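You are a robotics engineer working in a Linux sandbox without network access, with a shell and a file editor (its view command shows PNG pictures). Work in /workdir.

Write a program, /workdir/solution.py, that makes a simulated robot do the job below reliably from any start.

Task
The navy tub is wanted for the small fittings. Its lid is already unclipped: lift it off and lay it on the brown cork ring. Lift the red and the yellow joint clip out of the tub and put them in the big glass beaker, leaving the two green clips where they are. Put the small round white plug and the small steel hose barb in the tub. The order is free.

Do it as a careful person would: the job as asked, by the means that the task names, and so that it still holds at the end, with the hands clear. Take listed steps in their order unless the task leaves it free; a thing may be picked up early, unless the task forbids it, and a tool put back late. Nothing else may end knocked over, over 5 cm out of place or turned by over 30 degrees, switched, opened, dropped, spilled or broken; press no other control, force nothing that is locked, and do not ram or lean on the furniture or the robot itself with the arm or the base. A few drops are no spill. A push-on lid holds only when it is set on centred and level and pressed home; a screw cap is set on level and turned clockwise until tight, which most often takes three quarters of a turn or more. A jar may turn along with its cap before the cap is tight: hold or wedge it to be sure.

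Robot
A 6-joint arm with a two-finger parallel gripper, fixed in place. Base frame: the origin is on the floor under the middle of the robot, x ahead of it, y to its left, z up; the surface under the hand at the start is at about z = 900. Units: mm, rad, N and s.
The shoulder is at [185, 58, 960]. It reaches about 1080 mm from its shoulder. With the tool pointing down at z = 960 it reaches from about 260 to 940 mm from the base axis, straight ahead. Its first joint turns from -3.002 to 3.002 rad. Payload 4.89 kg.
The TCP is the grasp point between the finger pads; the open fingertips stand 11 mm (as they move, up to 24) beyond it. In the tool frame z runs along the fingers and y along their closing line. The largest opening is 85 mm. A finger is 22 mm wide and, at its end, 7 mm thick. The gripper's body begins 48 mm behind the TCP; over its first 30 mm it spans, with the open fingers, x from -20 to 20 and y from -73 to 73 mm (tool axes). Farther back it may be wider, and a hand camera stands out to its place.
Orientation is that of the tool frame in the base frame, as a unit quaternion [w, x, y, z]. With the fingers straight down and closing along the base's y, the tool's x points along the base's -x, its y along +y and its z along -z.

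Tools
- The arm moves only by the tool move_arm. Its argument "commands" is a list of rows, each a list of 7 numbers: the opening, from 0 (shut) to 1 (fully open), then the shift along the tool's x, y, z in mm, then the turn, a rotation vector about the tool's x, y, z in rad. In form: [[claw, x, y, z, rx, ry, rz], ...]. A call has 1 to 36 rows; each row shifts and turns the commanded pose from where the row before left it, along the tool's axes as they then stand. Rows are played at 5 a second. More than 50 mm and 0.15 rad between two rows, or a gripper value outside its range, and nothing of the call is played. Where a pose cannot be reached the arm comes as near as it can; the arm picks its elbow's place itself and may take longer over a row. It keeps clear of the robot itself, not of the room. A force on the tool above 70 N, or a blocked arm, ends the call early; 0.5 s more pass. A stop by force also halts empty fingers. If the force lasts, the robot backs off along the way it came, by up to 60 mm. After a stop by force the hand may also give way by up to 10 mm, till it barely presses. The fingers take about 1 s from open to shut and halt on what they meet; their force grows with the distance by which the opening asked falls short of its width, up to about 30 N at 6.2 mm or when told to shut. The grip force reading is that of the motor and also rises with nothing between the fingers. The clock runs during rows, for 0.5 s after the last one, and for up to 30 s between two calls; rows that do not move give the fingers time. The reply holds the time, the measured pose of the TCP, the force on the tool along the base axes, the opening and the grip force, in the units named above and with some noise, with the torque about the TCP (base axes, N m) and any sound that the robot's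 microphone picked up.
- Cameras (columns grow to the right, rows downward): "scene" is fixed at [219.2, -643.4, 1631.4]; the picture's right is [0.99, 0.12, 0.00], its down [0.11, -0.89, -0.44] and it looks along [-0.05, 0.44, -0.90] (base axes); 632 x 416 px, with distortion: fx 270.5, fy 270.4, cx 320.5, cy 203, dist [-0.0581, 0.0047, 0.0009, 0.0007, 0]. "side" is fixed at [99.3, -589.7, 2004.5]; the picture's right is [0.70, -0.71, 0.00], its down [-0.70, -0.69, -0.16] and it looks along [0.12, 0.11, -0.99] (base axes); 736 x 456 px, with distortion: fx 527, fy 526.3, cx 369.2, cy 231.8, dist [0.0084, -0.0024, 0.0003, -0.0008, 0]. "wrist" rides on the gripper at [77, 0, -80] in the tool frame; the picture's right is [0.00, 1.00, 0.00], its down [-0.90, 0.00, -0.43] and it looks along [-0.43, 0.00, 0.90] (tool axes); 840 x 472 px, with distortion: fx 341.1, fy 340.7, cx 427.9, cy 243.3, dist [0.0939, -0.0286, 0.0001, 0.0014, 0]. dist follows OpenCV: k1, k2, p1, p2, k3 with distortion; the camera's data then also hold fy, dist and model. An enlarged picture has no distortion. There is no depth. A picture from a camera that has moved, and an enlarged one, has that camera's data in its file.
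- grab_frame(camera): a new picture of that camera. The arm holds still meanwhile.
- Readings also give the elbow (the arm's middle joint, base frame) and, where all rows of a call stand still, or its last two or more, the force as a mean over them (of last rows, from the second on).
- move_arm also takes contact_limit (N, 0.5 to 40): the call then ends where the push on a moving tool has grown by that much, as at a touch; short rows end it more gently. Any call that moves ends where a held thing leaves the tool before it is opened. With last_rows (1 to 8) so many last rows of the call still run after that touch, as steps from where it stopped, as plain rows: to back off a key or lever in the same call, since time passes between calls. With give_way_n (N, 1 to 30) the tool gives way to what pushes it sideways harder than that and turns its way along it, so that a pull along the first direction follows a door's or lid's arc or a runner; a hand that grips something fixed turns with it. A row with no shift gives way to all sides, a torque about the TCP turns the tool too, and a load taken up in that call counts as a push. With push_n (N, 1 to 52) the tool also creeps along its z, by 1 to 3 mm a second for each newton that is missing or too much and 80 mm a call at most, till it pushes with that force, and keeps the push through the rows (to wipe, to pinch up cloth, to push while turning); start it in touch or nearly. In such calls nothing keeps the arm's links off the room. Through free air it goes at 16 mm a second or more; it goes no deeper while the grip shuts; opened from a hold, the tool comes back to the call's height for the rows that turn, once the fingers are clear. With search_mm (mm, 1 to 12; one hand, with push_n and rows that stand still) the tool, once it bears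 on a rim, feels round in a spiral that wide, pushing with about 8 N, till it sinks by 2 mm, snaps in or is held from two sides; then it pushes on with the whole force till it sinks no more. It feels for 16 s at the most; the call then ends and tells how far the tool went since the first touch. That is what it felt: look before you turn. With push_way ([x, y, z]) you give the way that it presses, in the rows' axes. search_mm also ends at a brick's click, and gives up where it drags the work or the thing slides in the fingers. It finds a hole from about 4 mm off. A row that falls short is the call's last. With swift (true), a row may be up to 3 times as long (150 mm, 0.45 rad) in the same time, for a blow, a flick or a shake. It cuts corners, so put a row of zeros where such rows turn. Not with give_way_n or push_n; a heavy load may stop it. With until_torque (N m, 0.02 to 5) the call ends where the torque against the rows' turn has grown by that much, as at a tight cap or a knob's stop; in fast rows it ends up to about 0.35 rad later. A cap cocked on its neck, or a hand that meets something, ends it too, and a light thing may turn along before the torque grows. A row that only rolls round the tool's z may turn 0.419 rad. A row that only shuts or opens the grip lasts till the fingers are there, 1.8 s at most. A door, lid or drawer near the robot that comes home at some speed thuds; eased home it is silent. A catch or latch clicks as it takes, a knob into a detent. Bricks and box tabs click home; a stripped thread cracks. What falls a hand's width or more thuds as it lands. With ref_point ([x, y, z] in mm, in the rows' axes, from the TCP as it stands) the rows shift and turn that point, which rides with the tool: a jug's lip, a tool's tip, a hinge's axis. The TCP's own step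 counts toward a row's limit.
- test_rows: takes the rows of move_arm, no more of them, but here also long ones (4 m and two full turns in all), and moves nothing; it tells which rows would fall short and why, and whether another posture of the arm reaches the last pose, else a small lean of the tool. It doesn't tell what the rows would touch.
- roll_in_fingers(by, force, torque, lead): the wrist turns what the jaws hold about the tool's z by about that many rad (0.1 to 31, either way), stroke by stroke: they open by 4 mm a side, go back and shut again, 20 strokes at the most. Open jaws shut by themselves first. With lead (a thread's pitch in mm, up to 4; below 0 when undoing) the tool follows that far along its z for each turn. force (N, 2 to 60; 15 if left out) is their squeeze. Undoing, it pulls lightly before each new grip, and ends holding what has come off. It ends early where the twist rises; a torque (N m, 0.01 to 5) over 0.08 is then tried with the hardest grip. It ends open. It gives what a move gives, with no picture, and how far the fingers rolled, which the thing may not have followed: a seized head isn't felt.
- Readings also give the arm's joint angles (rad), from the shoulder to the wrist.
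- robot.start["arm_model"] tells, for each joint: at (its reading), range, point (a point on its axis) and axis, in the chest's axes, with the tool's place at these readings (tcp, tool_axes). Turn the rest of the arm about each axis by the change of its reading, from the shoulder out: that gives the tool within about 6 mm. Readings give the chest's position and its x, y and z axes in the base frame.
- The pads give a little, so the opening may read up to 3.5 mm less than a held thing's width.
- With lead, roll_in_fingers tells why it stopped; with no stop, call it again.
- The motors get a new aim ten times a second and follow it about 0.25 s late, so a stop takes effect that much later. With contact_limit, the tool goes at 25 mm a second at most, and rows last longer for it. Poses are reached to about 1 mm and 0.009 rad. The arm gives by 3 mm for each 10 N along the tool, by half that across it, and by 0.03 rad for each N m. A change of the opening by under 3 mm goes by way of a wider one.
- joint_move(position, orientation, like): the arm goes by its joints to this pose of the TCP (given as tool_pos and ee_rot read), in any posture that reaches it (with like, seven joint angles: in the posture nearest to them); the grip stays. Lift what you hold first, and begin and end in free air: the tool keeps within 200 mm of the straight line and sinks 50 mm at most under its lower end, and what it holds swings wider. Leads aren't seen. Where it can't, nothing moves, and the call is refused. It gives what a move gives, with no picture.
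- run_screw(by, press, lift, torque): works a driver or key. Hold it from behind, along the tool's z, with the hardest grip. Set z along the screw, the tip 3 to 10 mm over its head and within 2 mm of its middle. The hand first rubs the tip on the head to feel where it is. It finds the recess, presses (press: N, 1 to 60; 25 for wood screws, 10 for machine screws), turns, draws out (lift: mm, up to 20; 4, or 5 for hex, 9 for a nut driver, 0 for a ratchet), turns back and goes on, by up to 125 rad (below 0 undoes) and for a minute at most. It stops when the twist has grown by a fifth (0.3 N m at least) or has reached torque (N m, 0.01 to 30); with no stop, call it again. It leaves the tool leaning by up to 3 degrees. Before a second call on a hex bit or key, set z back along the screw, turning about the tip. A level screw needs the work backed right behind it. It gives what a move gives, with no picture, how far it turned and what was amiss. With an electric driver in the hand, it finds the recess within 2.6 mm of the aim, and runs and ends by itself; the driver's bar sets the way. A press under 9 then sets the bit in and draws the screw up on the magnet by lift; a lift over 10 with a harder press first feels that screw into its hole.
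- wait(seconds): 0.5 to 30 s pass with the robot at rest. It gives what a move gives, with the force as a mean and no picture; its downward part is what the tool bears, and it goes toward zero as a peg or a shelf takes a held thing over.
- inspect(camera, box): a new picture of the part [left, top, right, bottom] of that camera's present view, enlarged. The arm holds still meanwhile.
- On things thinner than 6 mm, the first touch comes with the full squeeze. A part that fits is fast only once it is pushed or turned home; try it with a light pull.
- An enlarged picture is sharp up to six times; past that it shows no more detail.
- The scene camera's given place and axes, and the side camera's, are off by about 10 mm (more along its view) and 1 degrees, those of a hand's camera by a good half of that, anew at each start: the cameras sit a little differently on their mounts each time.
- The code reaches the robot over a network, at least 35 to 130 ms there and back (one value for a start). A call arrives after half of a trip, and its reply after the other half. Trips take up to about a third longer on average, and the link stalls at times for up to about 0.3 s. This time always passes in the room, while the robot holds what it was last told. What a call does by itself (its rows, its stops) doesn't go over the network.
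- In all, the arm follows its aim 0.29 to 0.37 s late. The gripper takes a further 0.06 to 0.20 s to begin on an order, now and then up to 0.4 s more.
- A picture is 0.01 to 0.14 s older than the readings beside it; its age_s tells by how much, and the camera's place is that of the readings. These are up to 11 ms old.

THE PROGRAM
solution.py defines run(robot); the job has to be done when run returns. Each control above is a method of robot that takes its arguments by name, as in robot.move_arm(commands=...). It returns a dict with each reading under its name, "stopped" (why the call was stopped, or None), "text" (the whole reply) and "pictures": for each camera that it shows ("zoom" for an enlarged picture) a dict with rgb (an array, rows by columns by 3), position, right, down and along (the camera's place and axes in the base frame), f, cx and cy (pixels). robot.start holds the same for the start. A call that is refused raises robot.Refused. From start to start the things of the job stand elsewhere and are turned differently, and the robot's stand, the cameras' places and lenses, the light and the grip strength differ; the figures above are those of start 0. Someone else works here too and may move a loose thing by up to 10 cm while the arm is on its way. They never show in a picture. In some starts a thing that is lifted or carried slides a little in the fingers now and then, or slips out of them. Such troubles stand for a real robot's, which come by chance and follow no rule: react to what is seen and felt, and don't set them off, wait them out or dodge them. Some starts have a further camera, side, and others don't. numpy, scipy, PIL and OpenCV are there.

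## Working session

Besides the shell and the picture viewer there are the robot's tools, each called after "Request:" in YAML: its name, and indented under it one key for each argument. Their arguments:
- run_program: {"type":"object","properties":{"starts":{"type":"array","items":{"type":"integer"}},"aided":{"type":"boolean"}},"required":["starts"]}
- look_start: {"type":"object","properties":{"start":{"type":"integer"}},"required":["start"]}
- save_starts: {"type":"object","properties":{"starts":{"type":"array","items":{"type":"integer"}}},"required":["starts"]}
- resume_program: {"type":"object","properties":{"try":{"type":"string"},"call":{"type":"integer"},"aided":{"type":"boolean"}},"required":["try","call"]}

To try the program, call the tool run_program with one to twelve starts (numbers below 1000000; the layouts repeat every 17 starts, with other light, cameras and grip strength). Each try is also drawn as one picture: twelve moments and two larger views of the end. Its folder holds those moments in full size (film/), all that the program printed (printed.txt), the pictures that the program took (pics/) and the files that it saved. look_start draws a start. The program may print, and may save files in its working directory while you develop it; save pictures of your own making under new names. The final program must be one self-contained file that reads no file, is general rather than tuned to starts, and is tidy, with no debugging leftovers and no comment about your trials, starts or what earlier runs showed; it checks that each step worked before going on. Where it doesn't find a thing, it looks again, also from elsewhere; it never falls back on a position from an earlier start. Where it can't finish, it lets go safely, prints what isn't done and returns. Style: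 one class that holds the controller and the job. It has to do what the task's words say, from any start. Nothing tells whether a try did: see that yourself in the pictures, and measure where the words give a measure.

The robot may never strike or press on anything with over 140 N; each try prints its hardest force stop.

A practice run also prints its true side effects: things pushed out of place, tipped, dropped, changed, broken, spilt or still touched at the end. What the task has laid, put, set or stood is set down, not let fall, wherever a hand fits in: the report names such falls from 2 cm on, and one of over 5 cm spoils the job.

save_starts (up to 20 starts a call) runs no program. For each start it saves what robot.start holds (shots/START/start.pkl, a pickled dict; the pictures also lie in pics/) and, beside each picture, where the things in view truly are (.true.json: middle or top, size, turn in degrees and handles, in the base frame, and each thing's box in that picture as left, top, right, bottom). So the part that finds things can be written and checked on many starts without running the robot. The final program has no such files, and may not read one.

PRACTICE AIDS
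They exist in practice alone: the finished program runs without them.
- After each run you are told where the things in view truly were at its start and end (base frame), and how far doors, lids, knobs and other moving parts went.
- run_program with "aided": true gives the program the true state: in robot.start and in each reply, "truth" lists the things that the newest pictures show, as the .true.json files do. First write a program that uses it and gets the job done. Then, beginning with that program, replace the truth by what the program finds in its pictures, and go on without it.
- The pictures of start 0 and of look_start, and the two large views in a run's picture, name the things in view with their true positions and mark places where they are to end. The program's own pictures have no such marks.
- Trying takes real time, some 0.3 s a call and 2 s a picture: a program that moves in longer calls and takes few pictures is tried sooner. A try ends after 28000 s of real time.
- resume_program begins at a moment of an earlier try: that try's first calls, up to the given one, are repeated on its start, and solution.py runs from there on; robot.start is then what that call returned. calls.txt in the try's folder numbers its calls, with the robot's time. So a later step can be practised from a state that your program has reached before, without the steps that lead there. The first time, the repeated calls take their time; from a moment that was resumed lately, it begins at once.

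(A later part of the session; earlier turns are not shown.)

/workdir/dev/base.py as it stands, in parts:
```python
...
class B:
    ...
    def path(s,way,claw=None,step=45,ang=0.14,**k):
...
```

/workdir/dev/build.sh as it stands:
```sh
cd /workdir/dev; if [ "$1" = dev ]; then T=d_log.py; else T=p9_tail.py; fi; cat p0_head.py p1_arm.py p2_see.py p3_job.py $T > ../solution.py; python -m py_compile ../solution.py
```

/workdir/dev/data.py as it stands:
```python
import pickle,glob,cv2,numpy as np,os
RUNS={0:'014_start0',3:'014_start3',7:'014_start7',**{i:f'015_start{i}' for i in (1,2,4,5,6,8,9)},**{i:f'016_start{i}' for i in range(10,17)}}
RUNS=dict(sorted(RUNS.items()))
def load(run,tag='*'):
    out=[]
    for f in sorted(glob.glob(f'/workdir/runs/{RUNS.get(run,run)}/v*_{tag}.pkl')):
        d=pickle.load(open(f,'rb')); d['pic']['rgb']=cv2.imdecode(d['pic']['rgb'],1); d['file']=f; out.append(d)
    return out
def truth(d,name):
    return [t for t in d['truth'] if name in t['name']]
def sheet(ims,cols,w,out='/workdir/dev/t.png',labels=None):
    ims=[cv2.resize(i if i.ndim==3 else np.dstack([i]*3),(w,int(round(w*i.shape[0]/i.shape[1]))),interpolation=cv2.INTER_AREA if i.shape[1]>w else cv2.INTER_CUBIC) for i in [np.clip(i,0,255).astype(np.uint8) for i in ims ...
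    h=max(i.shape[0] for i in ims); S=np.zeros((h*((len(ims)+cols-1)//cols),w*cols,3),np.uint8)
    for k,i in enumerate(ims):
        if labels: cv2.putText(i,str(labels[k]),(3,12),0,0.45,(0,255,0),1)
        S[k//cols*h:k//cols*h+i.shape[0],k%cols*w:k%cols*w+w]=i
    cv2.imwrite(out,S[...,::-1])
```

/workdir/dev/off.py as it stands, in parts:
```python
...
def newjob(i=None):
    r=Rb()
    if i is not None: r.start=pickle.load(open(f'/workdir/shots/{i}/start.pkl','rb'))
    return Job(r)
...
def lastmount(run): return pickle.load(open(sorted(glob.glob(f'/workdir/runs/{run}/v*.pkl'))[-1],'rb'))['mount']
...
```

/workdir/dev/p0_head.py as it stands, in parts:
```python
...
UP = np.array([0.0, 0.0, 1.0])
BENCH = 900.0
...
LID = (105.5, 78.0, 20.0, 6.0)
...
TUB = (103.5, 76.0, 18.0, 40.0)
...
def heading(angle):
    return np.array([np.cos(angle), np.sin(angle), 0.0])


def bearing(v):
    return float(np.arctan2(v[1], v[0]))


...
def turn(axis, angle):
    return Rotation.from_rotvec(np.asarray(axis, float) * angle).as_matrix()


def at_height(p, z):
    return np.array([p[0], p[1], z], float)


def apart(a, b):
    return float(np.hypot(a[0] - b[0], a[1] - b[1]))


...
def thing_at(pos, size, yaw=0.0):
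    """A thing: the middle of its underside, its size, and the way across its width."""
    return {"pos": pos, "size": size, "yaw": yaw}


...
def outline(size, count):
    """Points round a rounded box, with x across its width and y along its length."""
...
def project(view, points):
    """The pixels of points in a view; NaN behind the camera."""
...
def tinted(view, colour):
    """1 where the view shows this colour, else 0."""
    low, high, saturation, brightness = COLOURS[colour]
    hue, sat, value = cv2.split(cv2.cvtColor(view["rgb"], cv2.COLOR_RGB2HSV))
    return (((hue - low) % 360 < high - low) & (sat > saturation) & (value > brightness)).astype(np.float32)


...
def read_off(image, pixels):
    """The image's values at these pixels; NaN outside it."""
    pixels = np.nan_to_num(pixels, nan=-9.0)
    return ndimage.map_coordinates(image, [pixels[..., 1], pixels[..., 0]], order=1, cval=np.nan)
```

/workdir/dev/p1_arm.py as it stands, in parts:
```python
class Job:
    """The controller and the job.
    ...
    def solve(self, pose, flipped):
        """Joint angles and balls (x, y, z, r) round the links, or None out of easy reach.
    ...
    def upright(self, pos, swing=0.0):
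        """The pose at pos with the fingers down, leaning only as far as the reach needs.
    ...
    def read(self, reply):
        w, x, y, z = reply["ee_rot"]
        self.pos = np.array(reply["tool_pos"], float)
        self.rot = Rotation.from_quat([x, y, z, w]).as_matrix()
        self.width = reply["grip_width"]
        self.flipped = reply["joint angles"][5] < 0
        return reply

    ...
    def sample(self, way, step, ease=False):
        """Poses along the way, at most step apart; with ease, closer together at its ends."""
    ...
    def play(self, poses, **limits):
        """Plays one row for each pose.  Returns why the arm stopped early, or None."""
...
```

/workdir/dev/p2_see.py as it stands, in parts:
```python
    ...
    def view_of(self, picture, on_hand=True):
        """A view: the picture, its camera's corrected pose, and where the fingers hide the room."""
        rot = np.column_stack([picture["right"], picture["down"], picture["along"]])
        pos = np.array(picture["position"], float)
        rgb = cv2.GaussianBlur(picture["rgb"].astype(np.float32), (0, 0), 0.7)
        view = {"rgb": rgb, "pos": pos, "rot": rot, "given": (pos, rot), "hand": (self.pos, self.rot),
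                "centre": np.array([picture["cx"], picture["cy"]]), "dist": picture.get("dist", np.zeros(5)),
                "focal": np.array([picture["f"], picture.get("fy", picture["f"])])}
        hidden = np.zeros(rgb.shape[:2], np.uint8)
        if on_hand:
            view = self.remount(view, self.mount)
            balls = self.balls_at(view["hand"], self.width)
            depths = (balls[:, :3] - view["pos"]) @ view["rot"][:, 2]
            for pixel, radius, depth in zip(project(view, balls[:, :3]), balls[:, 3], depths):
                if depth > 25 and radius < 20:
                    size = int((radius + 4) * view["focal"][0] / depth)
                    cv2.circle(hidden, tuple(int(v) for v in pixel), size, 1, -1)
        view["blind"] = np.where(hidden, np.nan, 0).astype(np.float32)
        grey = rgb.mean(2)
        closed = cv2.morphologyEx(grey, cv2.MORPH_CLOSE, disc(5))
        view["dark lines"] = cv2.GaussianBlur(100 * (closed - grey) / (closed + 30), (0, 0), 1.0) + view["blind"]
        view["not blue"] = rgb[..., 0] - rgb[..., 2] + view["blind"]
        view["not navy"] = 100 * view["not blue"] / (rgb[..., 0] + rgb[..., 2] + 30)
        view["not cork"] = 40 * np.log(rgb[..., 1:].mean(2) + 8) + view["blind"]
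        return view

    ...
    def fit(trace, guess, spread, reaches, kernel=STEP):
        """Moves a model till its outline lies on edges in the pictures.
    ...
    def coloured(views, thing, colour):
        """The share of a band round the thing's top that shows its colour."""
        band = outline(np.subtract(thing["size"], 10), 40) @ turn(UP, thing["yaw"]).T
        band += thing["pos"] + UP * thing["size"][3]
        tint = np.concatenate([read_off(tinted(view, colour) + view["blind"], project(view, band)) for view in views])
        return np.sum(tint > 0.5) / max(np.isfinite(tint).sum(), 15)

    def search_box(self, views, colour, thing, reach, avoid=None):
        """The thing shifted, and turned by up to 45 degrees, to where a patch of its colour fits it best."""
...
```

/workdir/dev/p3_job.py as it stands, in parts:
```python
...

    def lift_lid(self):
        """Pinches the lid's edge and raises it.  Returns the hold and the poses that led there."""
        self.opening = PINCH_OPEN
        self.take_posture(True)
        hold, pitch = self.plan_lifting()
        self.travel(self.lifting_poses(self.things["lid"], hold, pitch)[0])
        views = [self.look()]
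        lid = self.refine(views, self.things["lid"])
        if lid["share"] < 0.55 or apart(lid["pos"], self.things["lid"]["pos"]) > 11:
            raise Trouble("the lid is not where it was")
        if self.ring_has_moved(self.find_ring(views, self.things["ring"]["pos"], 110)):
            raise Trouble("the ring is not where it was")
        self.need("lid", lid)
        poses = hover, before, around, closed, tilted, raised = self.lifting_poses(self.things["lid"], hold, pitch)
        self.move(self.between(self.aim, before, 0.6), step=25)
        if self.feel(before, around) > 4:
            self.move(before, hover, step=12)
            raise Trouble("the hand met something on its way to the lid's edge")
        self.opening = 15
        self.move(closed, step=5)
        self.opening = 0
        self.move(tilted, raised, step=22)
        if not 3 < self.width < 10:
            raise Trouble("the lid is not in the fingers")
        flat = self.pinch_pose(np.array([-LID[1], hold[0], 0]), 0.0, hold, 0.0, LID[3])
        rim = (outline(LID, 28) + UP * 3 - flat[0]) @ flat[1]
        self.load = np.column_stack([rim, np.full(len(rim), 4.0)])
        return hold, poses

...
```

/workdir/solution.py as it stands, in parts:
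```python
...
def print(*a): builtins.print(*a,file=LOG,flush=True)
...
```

View /workdir/dev/t.png

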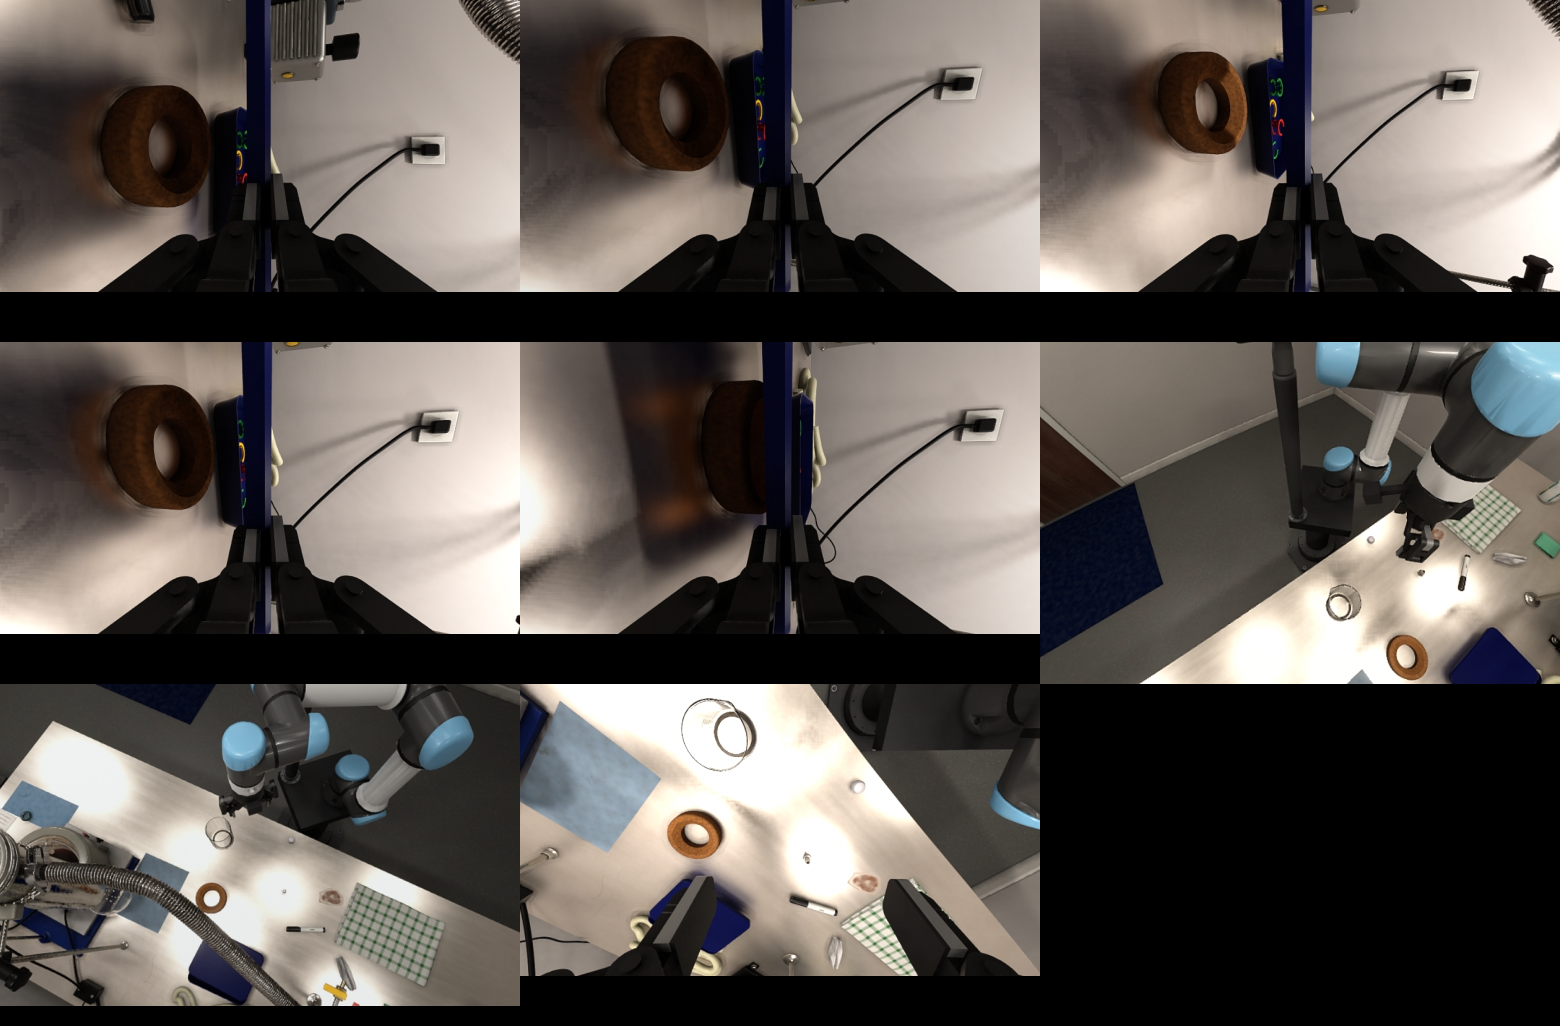

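```bash
cd /workdir/dev && cat > d_exp.py <<'EOF'


def run(robot):
    j=Job(robot)
    print(robot.start['joint angles'], j.pos, j.solve(j.aim,False) and j.solve(j.aim,False)[0])
    class R:
        def __getattr__(s,k):
            def f(**a):
                o=getattr(robot,k)(**a); print(k,o['text'][:420].replace('\n',' | ')); return o
            return f
    j.robot=R()
    print(j.play(j.sample([j.aim,j.upright(at_height(j.shoulder + heading(0) * 380, BENCH + 300))],40,True)))
EOF
cat p0_head.py p1_arm.py p2_see.py p3_job.py d_exp.py > ../solution.py
python - <<'EOF'
from off import *
D=load('021_start34','lay_lid')+load('021_start48','lay_lid')+load('021_start37','lay_lid')
ims=[]
for d in (D[1],D[2],D[5],D[7]):
    j=newjob(); j.mount=d['mount']; j.pos,j.rot,j.width,j.load=d['pos'],d['rot'],d['width'],d['load']; v=j.view_of(d['pic'])
    t=truth(d,'cork')[0]; print(t)
    c=at_height(t['centre'],900); u,w=project(v,c+UP*15).astype(int); S=3
    x0,y0=max(u-130,0),max(w-130,0)
    im=cv2.resize(np.clip(255*(d['pic']['rgb'][y0:y0+260,x0:x0+260]/255)**0.6,0,255).astype(np.uint8),None,fx=S,fy=S,interpolation=cv2.INTER_CUBIC)
    for r,z,col in ((56,0,(0,255,0)),(56,30,(0,255,255))):
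        for p in project(v,outline((r,r,r,0),60)+c+UP*z): cv2.circle(im,(int((p[0]-x0+.5)*S),int((p[1]-y0+.5)*S)),2,col,-1)
    ims.append(im)
sheet(ims,2,600)
EOF
```

```text
{'name': 'cork ring', 'centre': [506.0, -481.0, 915.0], 'size': [112.0, 112.0, 30.0], 'yaw': -70.0, 'tilt': 0, 'foot_top_z': [900.0, 930.0]}
{'name': 'cork ring', 'centre': [506.0, -481.0, 915.0], 'size': [112.0, 112.0, 30.0], 'yaw': -70.0, 'tilt': 0, 'foot_top_z': [900.0, 930.0]}
{'name': 'cork ring', 'centre': [713.0, -183.0, 915.0], 'size': [112.0, 112.0, 30.0], 'yaw': 178.0, 'tilt': 0, 'foot_top_z': [900.0, 930.0]}
{'name': 'cork ring', 'centre': [333.0, -641.0, 915.0], 'size': [112.0, 112.0, 30.0], 'yaw': 18.0, 'tilt': 0, 'foot_top_z': [900.0, 930.0]}
```

Request:
run_program:
  starts: [37]
  aided: true

```text
start 37: the program ran to its end; ended at 1 s after 1 calls; force stops 0; side effects: none; picture: runs/022_start37/film.png
truly, at the start (base frame, mm): navy tub lid middle [561.0, -653.0, 943.0], turned -135.0 degrees; cork ring middle [333.0, -641.0, 915.0], turned 18.0 degrees; big beaker middle [128.0, -538.0, 960.0], turned -33.0 degrees; white blanking plug middle [221.0, -292.0, 910.0], turned -75.0 degrees; navy clip tub middle [578.0, -667.0, 920.0], turned -132.0 degrees; steel hose barb middle [396.0, -386.0, 913.0], turned -44.0 degrees; hose flange clamp wing nut middle [220.0, -833.0, 1460.0], turned to -0.0 degrees (shut 0.0, open 180.0)
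truly, at the end (base frame, mm): navy tub lid middle [561.0, -653.0, 943.0], turned -135.0 degrees; cork ring middle [333.0, -641.0, 915.0], turned 18.0 degrees; big beaker middle [128.0, -538.0, 960.0], turned -33.0 degrees; white blanking plug middle [221.0, -292.0, 910.0], turned -75.0 degrees; navy clip tub middle [578.0, -667.0, 920.0], turned -132.0 degrees; steel hose barb middle [396.0, -386.0, 913.0], turned -44.0 degrees
truly, parts that move: hose flange clamp wing nut turns from 0 (shut) to 180 (open) degrees: -0 at the start, -0 to -0 on the way, -0 at the end
[-1.576, -0.087, 0.0, 1.319, 1.232, 1.571, -1.576] [ 191.4 -433.9 1271.8] None
move_arm clock: 1.1 | tool_pos: [203.2, -414.5, 1268.4] | ee_rot: [0.0, 0.0, 1.0, 0.0] | ft_force: [0.1, 0.7, 0.0] | ft_torque: [0.01, 0.03, 0.01] | grip_width: 85.3 | gripper_force: 0.0 | joint angles: [-1.548, -0.124, 0.0, 1.361, 1.236, 1.571, -1.548] | elbow: [66.5, 54.5, 1380.4] | out of reach, approached as far as the arm can: row 2 (row 2: the arm would meet the robot's body; short by 16.0 mm and 0.0 rad) | joints allow a turn about the to
the arm fell short
```

View /workdir/dev/t.png

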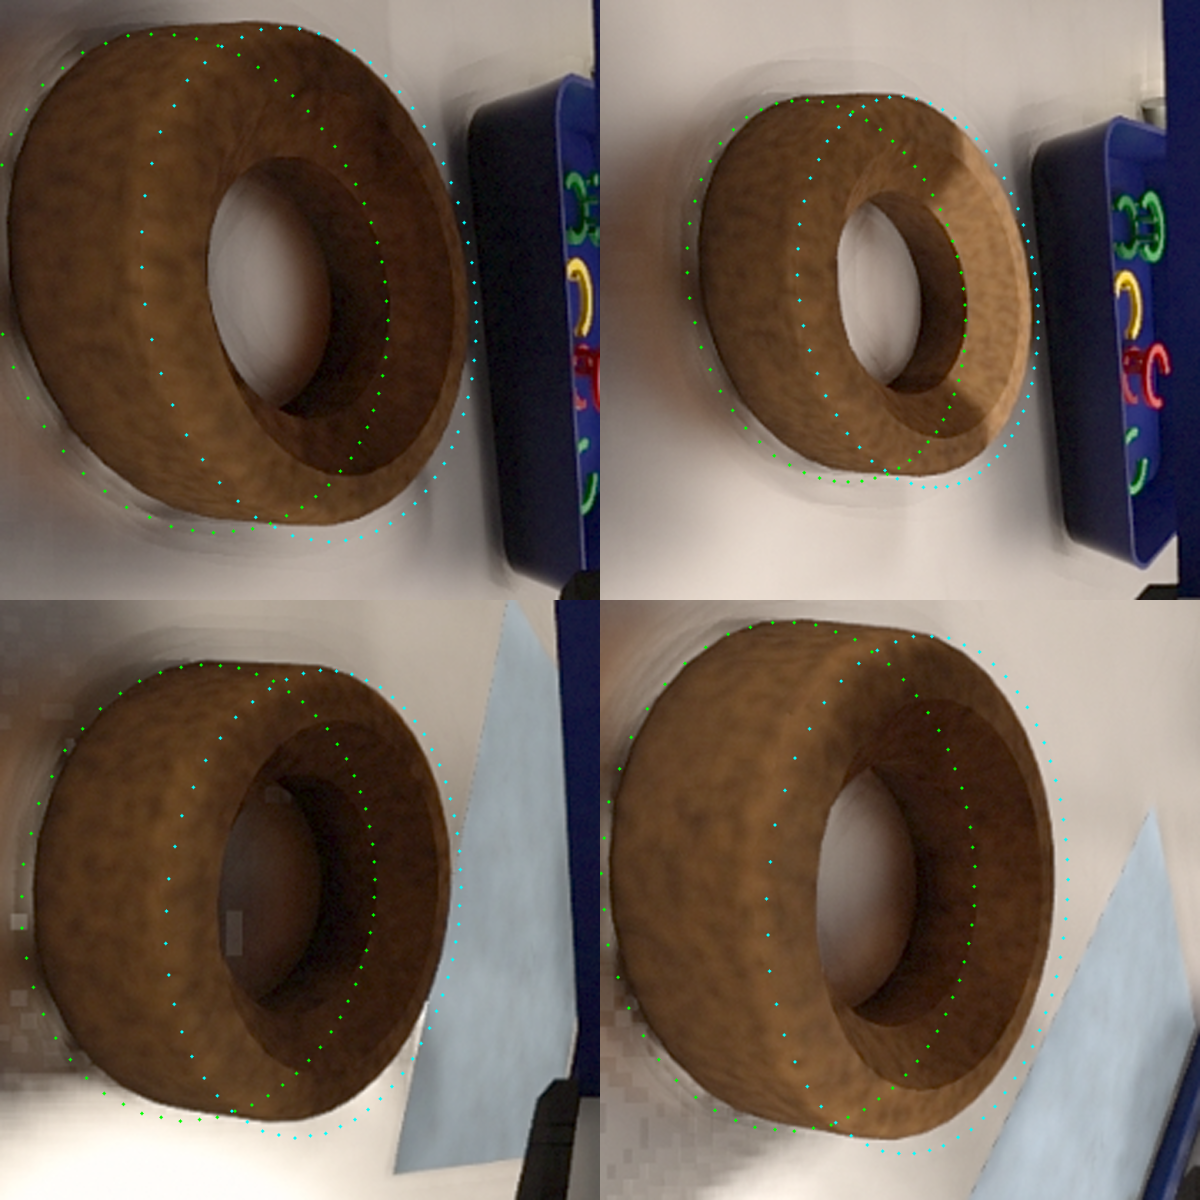

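```bash
cd /workdir/dev && bash build.sh dev && cat > u4.py <<'EOF'
from off import *
runs=[os.path.basename(r) for r in sorted(glob.glob('/workdir/runs/02[01]_*'))]
S=[]
for r in runs:
    for d in load(r,'lay_lid')[:1]+load(r,'lift_lid')[:1]+load(r,'tour')[1:3]:
        t=truth(d,'cork')
        if not t: continue
        j=newjob(); j.mount=lastmount(r); j.pos,j.rot,j.width,j.load=d['pos'],d['rot'],d['width'],d['load']; v=j.view_of(d['pic'])
        S.append((d['tag'],v,at_height(t[0]['centre'],900)))
print(len(S))
def edges(prof,v,c):
    (r0,z0),(r1,z1)=prof
    u=outline((1,1,1,0),100); far=((v['pos']-c)@u.T)<55
    pts=c+u*np.where(far,r1,r0)[:,None]+UP*np.where(far,z1,z0)[:,None]
    return [(v['not cork'],v,pts,pts+u)]
def score(prof,tags):
    out=[]
    for tag,v,c in S:
        if tag not in tags: continue
        sc=v['focal'][0]/np.linalg.norm(c-v['pos'])
        p,st=Job.fit(lambda q:edges(prof,v,at_height(q,900)),c[:2],[20,20],[max(int(m*sc),2) for m in (7,3,1.5)])
        out.append((np.sum(st>6)/max(len(st),40),apart(p,c)))
    out=np.array(out); return np.round([out[:,0].mean(),out[:,0].min(),out[:,1].mean(),out[:,1].max()],2).tolist()
for prof in [((56,0),(56,30)),((55,0),(55,25)),((55,2),(54,27)),((55,3),(52,29)),((54,1),(51,30)),((53,0),(53,28)),((55,4),(55,26)),((55,2),(53,27)),((54,2),(54,27))]:
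    print(prof,[score(prof,[t]) for t in('lay_lid','lift_lid','tour')],flush=True)
EOF
python u4.py
```

```text
79
((56, 0), (56, 30)) [[0.52, 0.42, 4.26, 7.33], [0.38, 0.0, 1.72, 4.7], [0.78, 0.49, 2.94, 4.51]]
((55, 0), (55, 25)) [[0.87, 0.63, 3.42, 6.76], [0.44, 0.0, 1.07, 3.86], [0.89, 0.55, 1.89, 2.99]]
((55, 2), (54, 27)) [[0.91, 0.74, 1.88, 3.59], [0.44, 0.0, 0.75, 2.43], [0.89, 0.55, 1.16, 2.27]]
((55, 3), (52, 29)) [[0.93, 0.74, 1.54, 2.82], [0.38, 0.0, 0.83, 2.99], [0.88, 0.5, 1.32, 2.6]]
((54, 1), (51, 30)) [[0.92, 0.73, 1.33, 2.86], [0.37, 0.0, 0.85, 2.7], [0.86, 0.5, 1.2, 2.86]]
((53, 0), (53, 28)) [[0.85, 0.59, 1.68, 2.83], [0.41, 0.0, 0.75, 1.91], [0.89, 0.56, 1.33, 2.62]]
((55, 4), (55, 26)) [[0.81, 0.65, 2.58, 4.41], [0.43, 0.0, 1.09, 4.16], [0.9, 0.58, 1.38, 3.22]]
((55, 2), (53, 27)) [[0.83, 0.64, 2.54, 4.92], [0.4, 0.0, 0.78, 3.27], [0.89, 0.51, 1.53, 2.9]]
((54, 2), (54, 27)) [[0.87, 0.61, 2.06, 3.75], [0.44, 0.0, 0.89, 2.82], [0.89, 0.55, 1.25, 2.9]]
```

Request:
save_starts:
  starts: [34,35,36,37,38,39,40,41,42,43,44,45,46,47,48,49,50,54,71,88]

```text
shots/34: start.pkl, pics/000_scene.true.json, pics/000_wrist.true.json, pics/000_side.true.json
shots/35: start.pkl, pics/000_scene.true.json, pics/000_wrist.true.json, pics/000_side.true.json
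shots/36: start.pkl, pics/000_scene.true.json, pics/000_wrist.true.json, pics/000_side.true.json
shots/37: start.pkl, pics/000_scene.true.json, pics/000_wrist.true.json, pics/000_side.true.json
shots/38: start.pkl, pics/000_scene.true.json, pics/000_wrist.true.json, pics/000_side.true.json
shots/39: start.pkl, pics/000_scene.true.json, pics/000_wrist.true.json, pics/000_side.true.json
shots/40: start.pkl, pics/000_scene.true.json, pics/000_wrist.true.json, pics/000_side.true.json
shots/41: start.pkl, pics/000_scene.true.json, pics/000_wrist.true.json, pics/000_side.true.json
shots/42: start.pkl, pics/000_scene.true.json, pics/000_wrist.true.json, pics/000_side.true.json
shots/43: start.pkl, pics/000_scene.true.json, pics/000_wrist.true.json, pics/000_side.true.json
shots/44: start.pkl, pics/000_scene.true.json, pics/000_wrist.true.json, pics/000_side.true.json
shots/45: start.pkl, pics/000_scene.true.json, pics/000_wrist.true.json, pics/000_side.true.json
shots/46: start.pkl, pics/000_scene.true.json, pics/000_wrist.true.json, pics/000_side.true.json
shots/47: start.pkl, pics/000_scene.true.json, pics/000_wrist.true.json, pics/000_side.true.json
shots/48: start.pkl, pics/000_scene.true.json, pics/000_wrist.true.json, pics/000_side.true.json
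shots/49: start.pkl, pics/000_scene.true.json, pics/000_wrist.true.json, pics/000_side.true.json
shots/50: start.pkl, pics/000_scene.true.json, pics/000_wrist.true.json, pics/000_side.true.json
shots/54: start.pkl, pics/000_scene.true.json, pics/000_wrist.true.json, pics/000_side.true.json
shots/71: start.pkl, pics/000_scene.true.json, pics/000_wrist.true.json, pics/000_side.true.json
shots/88: start.pkl, pics/000_scene.true.json, pics/000_wrist.true.json, pics/000_side.true.json
```

```bash
cd /workdir/dev && cat > u5.py <<'EOF'
from off import *
ids=sorted(int(os.path.basename(p)) for p in glob.glob('/workdir/shots/*'))
for i in ids:
    j=newjob(i); st=j.robot.start
    drop=next((d for d in range(0,300,10) if j.solve((j.pos-UP*d,j.rot),False)),None)
    print(i,i%17,np.round(j.pos),np.round(st['joint angles'],2).tolist(),'drop',drop,list(st['pictures']))
EOF
python u5.py
```

```text
0 0 [ 344. -297. 1304.] [-1.14, -0.16, 0.0, 1.29, 1.13, 1.57, -1.14] drop 0 ['scene', 'wrist', 'side']
1 1 [  76. -501. 1211.] [-1.81, -0.01, 0.0, 1.4, 1.4, 1.57, -1.81] drop 10 ['scene', 'wrist', 'side']
2 2 [ 333. -200. 1316.] [-1.04, -0.31, 0.0, 1.37, 1.05, 1.57, -1.04] drop 0 ['scene', 'wrist', 'side']
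3 3 [ 444. -232. 1246.] [-0.85, -0.12, 0.0, 1.41, 1.3, 1.57, -0.85] drop 0 ['scene', 'wrist', 'side']
4 4 [ 216. -322. 1292.] [-1.5, -0.29, 0.0, 1.42, 1.13, 1.57, -1.5] drop 60 ['scene', 'wrist', 'side']
5 5 [ 145. -485. 1263.] [-1.67, 0.0, 0.0, 1.26, 1.26, 1.57, -1.67] drop 20 ['scene', 'wrist', 'side']
6 6 [ 396. -294. 1257.] [-1.02, -0.11, 0.0, 1.38, 1.27, 1.57, -1.02] drop 0 ['scene', 'wrist', 'side']
7 7 [ 382.  -67. 1341.] [-0.62, -0.3, 0.0, 1.29, 0.99, 1.57, -0.62] drop 0 ['scene', 'wrist', 'side']
8 8 [ 306. -349. 1329.] [-1.28, -0.09, 0.0, 1.16, 1.07, 1.57, -1.28] drop 0 ['scene', 'wrist', 'side']
9 9 [  74. -469. 1211.] [-1.83, -0.09, 0.0, 1.48, 1.39, 1.57, -1.83] drop 40 ['scene', 'wrist', 'side']
10 10 [ 370. -118. 1306.] [-0.78, -0.34, 0.0, 1.41, 1.07, 1.57, -0.78] drop 0 ['scene', 'wrist', 'side']
11 11 [ 362.  139. 1340.] [0.02, -0.29, 0.0, 1.28, 0.99, 1.57, 0.02] drop 0 ['scene', 'wrist', 'side']
12 12 [ 387.   25. 1306.] [-0.34, -0.35, 0.0, 1.42, 1.07, 1.57, -0.34] drop 0 ['scene', 'wrist', 'side']
13 13 [ 320. -344. 1265.] [-1.24, -0.14, 0.0, 1.39, 1.24, 1.57, -1.24] drop 0 ['scene', 'wrist', 'side']
14 14 [ 330. -352. 1274.] [-1.22, -0.11, 0.0, 1.33, 1.22, 1.57, -1.22] drop 0 ['scene', 'wrist', 'side']
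15 15 [ 346. -316. 1312.] [-1.16, -0.11, 0.0, 1.23, 1.12, 1.57, -1.16] drop 0 ['scene', 'wrist', 'side']
16 16 [ 478. -266. 1249.] [-0.84, -0.0, 0.0, 1.3, 1.3, 1.57, -0.84] drop 0 ['scene', 'wrist', 'side']
34 0 [ 338. -388. 1276.] [-1.24, -0.03, 0.0, 1.25, 1.22, 1.57, -1.24] drop 0 ['scene', 'wrist', 'side']
35 1 [  43. -513. 1211.] [-1.87, 0.02, 0.0, 1.37, 1.4, 1.57, -1.87] drop 20 ['scene', 'wrist', 'side']
36 2 [ 374.  104. 1307.] [-0.1, -0.34, 0.0, 1.41, 1.07, 1.57, -0.1] drop 0 ['scene', 'wrist', 'side']
37 3 [ 191. -434. 1272.] [-1.58, -0.09, 0.0, 1.32, 1.23, 1.57, -1.58] drop 10 ['scene', 'wrist', 'side']
38 4 [ 348. -342. 1257.] [-1.18, -0.11, 0.0, 1.38, 1.27, 1.57, -1.18] drop 0 ['scene', 'wrist', 'side']
39 5 [ 181. -472. 1233.] [-1.6, -0.03, 0.0, 1.37, 1.34, 1.57, -1.6] drop 0 ['scene', 'wrist', 'side']
40 6 [ 109. -462. 1211.] [-1.76, -0.1, 0.0, 1.49, 1.39, 1.57, -1.76] drop 20 ['scene', 'wrist', 'side']
41 7 [ 467.  -83. 1266.] [-0.53, -0.18, 0.0, 1.42, 1.24, 1.57, -0.53] drop 0 ['scene', 'wrist', 'side']
42 8 [ 387.   29. 1315.] [-0.33, -0.34, 0.0, 1.38, 1.05, 1.57, -0.33] drop 0 ['scene', 'wrist', 'side']
43 9 [ 268. -352. 1275.] [-1.37, -0.19, 0.0, 1.4, 1.21, 1.57, -1.37] drop 0 ['scene', 'wrist', 'side']
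44 10 [ 348. -294. 1254.] [-1.13, -0.2, 0.0, 1.46, 1.26, 1.57, -1.13] drop 0 ['scene', 'wrist', 'side']
45 11 [ 385.  -49. 1291.] [-0.57, -0.36, 0.0, 1.47, 1.11, 1.57, -0.57] drop 0 ['scene', 'wrist', 'side']
46 12 [ 311. -232. 1340.] [-1.15, -0.27, 0.0, 1.27, 1.0, 1.57, -1.15] drop 0 ['scene', 'wrist', 'side']
47 13 [ 289. -355. 1255.] [-1.32, -0.17, 0.0, 1.44, 1.26, 1.57, -1.32] drop 0 ['scene', 'wrist', 'side']
48 14 [ 406. -386. 1268.] [-1.1, 0.07, 0.0, 1.18, 1.24, 1.57, -1.1] drop 0 ['scene', 'wrist', 'side']
49 15 [ 356. -154. 1329.] [-0.89, -0.3, 0.0, 1.32, 1.02, 1.57, -0.89] drop 0 ['scene', 'wrist', 'side']
50 16 [  -4. -474. 1211.] [-1.99, -0.06, 0.0, 1.46, 1.4, 1.57, -1.99] drop None ['scene', 'wrist', 'side']
54 3 [ 455. -134. 1283.] [-0.66, -0.16, 0.0, 1.35, 1.19, 1.57, -0.66] drop 0 ['scene', 'wrist', 'side']
71 3 [ 510.  171. 1230.] [0.08, -0.04, 0.0, 1.39, 1.35, 1.57, 0.08] drop 0 ['scene', 'wrist', 'side']
88 3 [ 342. -184. 1314.] [-0.99, -0.32, 0.0, 1.38, 1.06, 1.57, -0.99] drop 0 ['scene', 'wrist', 'side']
```

```bash
cd /workdir/dev && cat > u6.py <<'EOF'
from off import *
import json
ids=sorted(int(os.path.basename(p)) for p in glob.glob('/workdir/shots/*'))
L=pickle.load(open('layouts.pkl','rb'))
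for i in ids:
    out=[]
    for drop in (None,'side'):
        j=newjob(i); pictures={k:v for k,v in j.robot.start['pictures'].items() if k!=drop}; self=j
        views = [self.view_of(picture, name == "wrist") for name, picture in pictures.items()]
        patch = thing_at(at_height(self.shoulder + (600, 0, 0), BENCH + TUB[3]), (90, 90, 90, LID[3]))
        pos = self.search_box(views, "navy", patch, 850)["pos"]
        lid = self.search_box(views, "navy", thing_at(pos, LID, bearing(pos - self.shoulder)), 60)
        b=L[i%17]; t=b['tub']-heading(b['yaw'])*21
        out.append(([round(self.coloured([view], lid, "navy"),2) for view in views],round(apart(lid['pos'],t)),round(np.degrees(lid['yaw']-b['yaw']))))
    print(i,out,'' if max(out[0][0])>0.6 else 'X','' if max(out[1][0])>0.6 else 'Y')
print(j.shoulder)
EOF
python u6.py
```

```text
0 [([1.0, 0.96, 0.78], 14, -5), ([0.92, 0.96], 18, 0)]  
1 [([0.78, 0.71, 0.72], 14, -4), ([0.95, 0.5], 22, -5)]  
2 [([0.92, 0.87, 0.98], 4, -6), ([0.9, 0.9], 6, -6)]  
3 [([1.0, 1.0, 1.0], 4, -3), ([1.0, 1.0], 8, -3)]  
4 [([0.98, 0.95, 0.16], 9, 1), ([1.0, 0.9], 9, -5)]  
5 [([1.0, 1.0, 1.0], 3, -5), ([1.0, 1.0], 3, -5)]  
6 [([1.0, 0.96, 0.48], 8, 1), ([1.0, 0.93], 13, -4)]  
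7 [([0.78, 1.0, 1.0], 4, -5), ([0.85, 1.0], 8, -6)]  
8 [([1.0, 0.67, 1.0], 6, -2), ([1.0, 0.69], 15, -7)]  
9 [([1.0, 0.47, 1.0], 4, -4), ([1.0, 0.53], 8, -5)]  
10 [([0.72, 1.0, 1.0], 6, -2), ([0.75, 1.0], 8, -3)]  
11 [([0.7, 0.93, 1.0], 6, -1), ([0.7, 0.93], 6, -1)]  
12 [([0.45, 0.65, 0.48], 8, -4), ([0.45, 0.78], 18, -3)]  
13 [([0.8, 1.0, 0.42], 8, -5), ([1.0, 0.9], 7, -5)]  
14 [([0.7, 0.53, 1.0], 12, -5), ([0.92, 0.4], 32, 0)]  
15 [([1.0, 0.71, 1.0], 8, -3), ([1.0, 1.0], 10, -2)]  
16 [([1.0, 1.0, 0.78], 3, -4), ([1.0, 1.0], 8, 0)]  
34 [([0.68, 1.0, 1.0], 15, 0), ([1.0, 0.89], 18, -1)]  
35 [([1.0, 0.62, 0.68], 12, -5), ([0.92, 0.76], 19, -10)]  
36 [([1.0, 1.0, 0.7], 8, -2), ([0.98, 1.0], 13, -2)]  
37 [([0.56, 0.43, 0.45], 13, 3), ([0.45, 0.2], 54, -43)] X Y
38 [([0.7, 0.52, 0.75], 18, -10), ([1.0, 0.52], 30, -1)]  
39 [([0.75, 0.82, 0.7], 15, 0), ([1.0, 0.76], 23, -5)]  
40 [([1.0, 1.0, 1.0], 4, -4), ([1.0, 1.0], 8, -4)]  
41 [([1.0, 1.0, 1.0], 8, -4), ([1.0, 1.0], 8, -4)]  
42 [([0.75, 0.85, 1.0], 1, -2), ([0.8, 0.78], 10, -1)]  
43 [([1.0, 0.95, 1.0], 3, -4), ([1.0, 0.9], 4, -5)]  
44 [([1.0, 0.4, 1.0], 9, -2), ([1.0, 0.47], 10, -2)]  
45 [([1.0, 1.0, 0.48], 6, 0), ([1.0, 1.0], 7, -6)]  
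46 [([1.0, 0.75, 1.0], 7, -1), ([1.0, 0.73], 6, -6)]  
47 [([0.78, 1.0, 0.68], 10, -3), ([1.0, 0.7], 17, -3)]  
48 [([0.68, 0.2, 1.0], 16, -4), ([1.0, 0.0], 24, 0)]  
49 [([1.0, 0.98, 1.0], 13, -3), ([1.0, 0.95], 8, -4)]  
50 [([1.0, 0.4, 0.9], 3, -4), ([1.0, 0.4], 8, 0)]  
54 [([1.0, 0.61, 0.85], 8, -3), ([1.0, 0.61], 8, -3)]  
71 [([1.0, 0.0, 0.98], 18, -2), ([1.0, 0.0], 22, -1)]  
88 [([1.0, 1.0, 1.0], 11, -3), ([1.0, 1.0], 15, -2)]  
[ 60.   -0.3 960.1]
```

```bash
cd /workdir/dev && cat > u7.py <<'EOF'
from off import *
ids=sorted(int(os.path.basename(p)) for p in glob.glob('/workdir/shots/*'))
L=pickle.load(open('layouts.pkl','rb'))
ims=[]
for i in (37,12,48,14,38,9,6,13):
    j=newjob(i); b=L[i%17]; lid=thing_at(at_height(b['tub']-heading(b['yaw'])*21,940),LID,b['yaw']-0.05)
    row=[]
    for name,p in j.robot.start['pictures'].items():
        v=j.view_of(p,name=='wrist'); band=outline(np.subtract(LID,30),40)@turn(UP,lid['yaw']).T+lid['pos']+UP*6
        px=project(v,band); hsv=cv2.cvtColor(v['rgb'],cv2.COLOR_RGB2HSV)
        vals=np.array([read_off(hsv[...,k]+v['blind'],px) for k in range(3)]); 
        row.append((name,np.round(np.nanpercentile(vals[0],[25,75])).tolist(),np.round(np.nanpercentile(vals[1],[25,75]),2).tolist(),np.round(np.nanpercentile(vals[2],[25,75])).tolist()))
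        if i in (37,12,48):
            im=p['rgb'].copy(); m=tinted(v,'navy')>0; e=cv2.morphologyEx(m.astype(np.uint8),cv2.MORPH_GRADIENT,np.ones((2,2)))>0; im[e]=(255,0,0)
            for q in px[np.isfinite(px).all(1)]: cv2.circle(im,tuple(q.astype(int)),1,(0,255,0),-1)
            ims.append(im)
    print(i,row)
sheet(ims,3,520)
EOF
python u7.py 2>&1 | grep -v Warn
```

```text
37 [('scene', [236.0, 238.0], [0.76, 0.82], [53.0, 55.0]), ('wrist', [236.0, 237.0], [0.76, 0.78], [71.0, 74.0]), ('side', [32.0, 242.0], [0.16, 0.49], [56.0, 71.0])]
12 [('scene', [237.0, 242.0], [0.58, 0.75], [44.0, 53.0]), ('wrist', [237.0, 238.0], [0.77, 0.79], [44.0, 51.0]), ('side', [29.0, 246.0], [0.29, 0.48], [48.0, 84.0])]
48 [('scene', [237.0, 239.0], [0.66, 0.75], [50.0, 53.0]), ('wrist', [37.0, 37.0], [0.25, 0.25], [12.0, 12.0]), ('side', [236.0, 237.0], [0.72, 0.8], [41.0, 45.0])]
14 [('scene', [237.0, 239.0], [0.67, 0.75], [58.0, 60.0]), ('wrist', [236.0, 237.0], [0.58, 0.77], [39.0, 55.0]), ('side', [237.0, 239.0], [0.6, 0.73], [51.0, 57.0])]
38 [('scene', [236.0, 238.0], [0.42, 0.78], [55.0, 60.0]), ('wrist', [236.0, 238.0], [0.78, 0.8], [54.0, 56.0]), ('side', [238.0, 240.0], [0.62, 0.7], [49.0, 54.0])]
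9 [('scene', [236.0, 237.0], [0.77, 0.8], [56.0, 62.0]), ('wrist', [237.0, 237.0], [0.76, 0.76], [57.0, 58.0]), ('side', [237.0, 238.0], [0.72, 0.79], [50.0, 56.0])]
6 [('scene', [236.0, 237.0], [0.76, 0.81], [53.0, 60.0]), ('wrist', [236.0, 237.0], [0.77, 0.79], [68.0, 74.0]), ('side', [27.0, 242.0], [0.25, 0.6], [44.0, 82.0])]
13 [('scene', [236.0, 236.0], [0.82, 0.85], [56.0, 61.0]), ('wrist', [236.0, 237.0], [0.79, 0.82], [58.0, 61.0]), ('side', [27.0, 238.0], [0.22, 0.75], [46.0, 78.0])]
```

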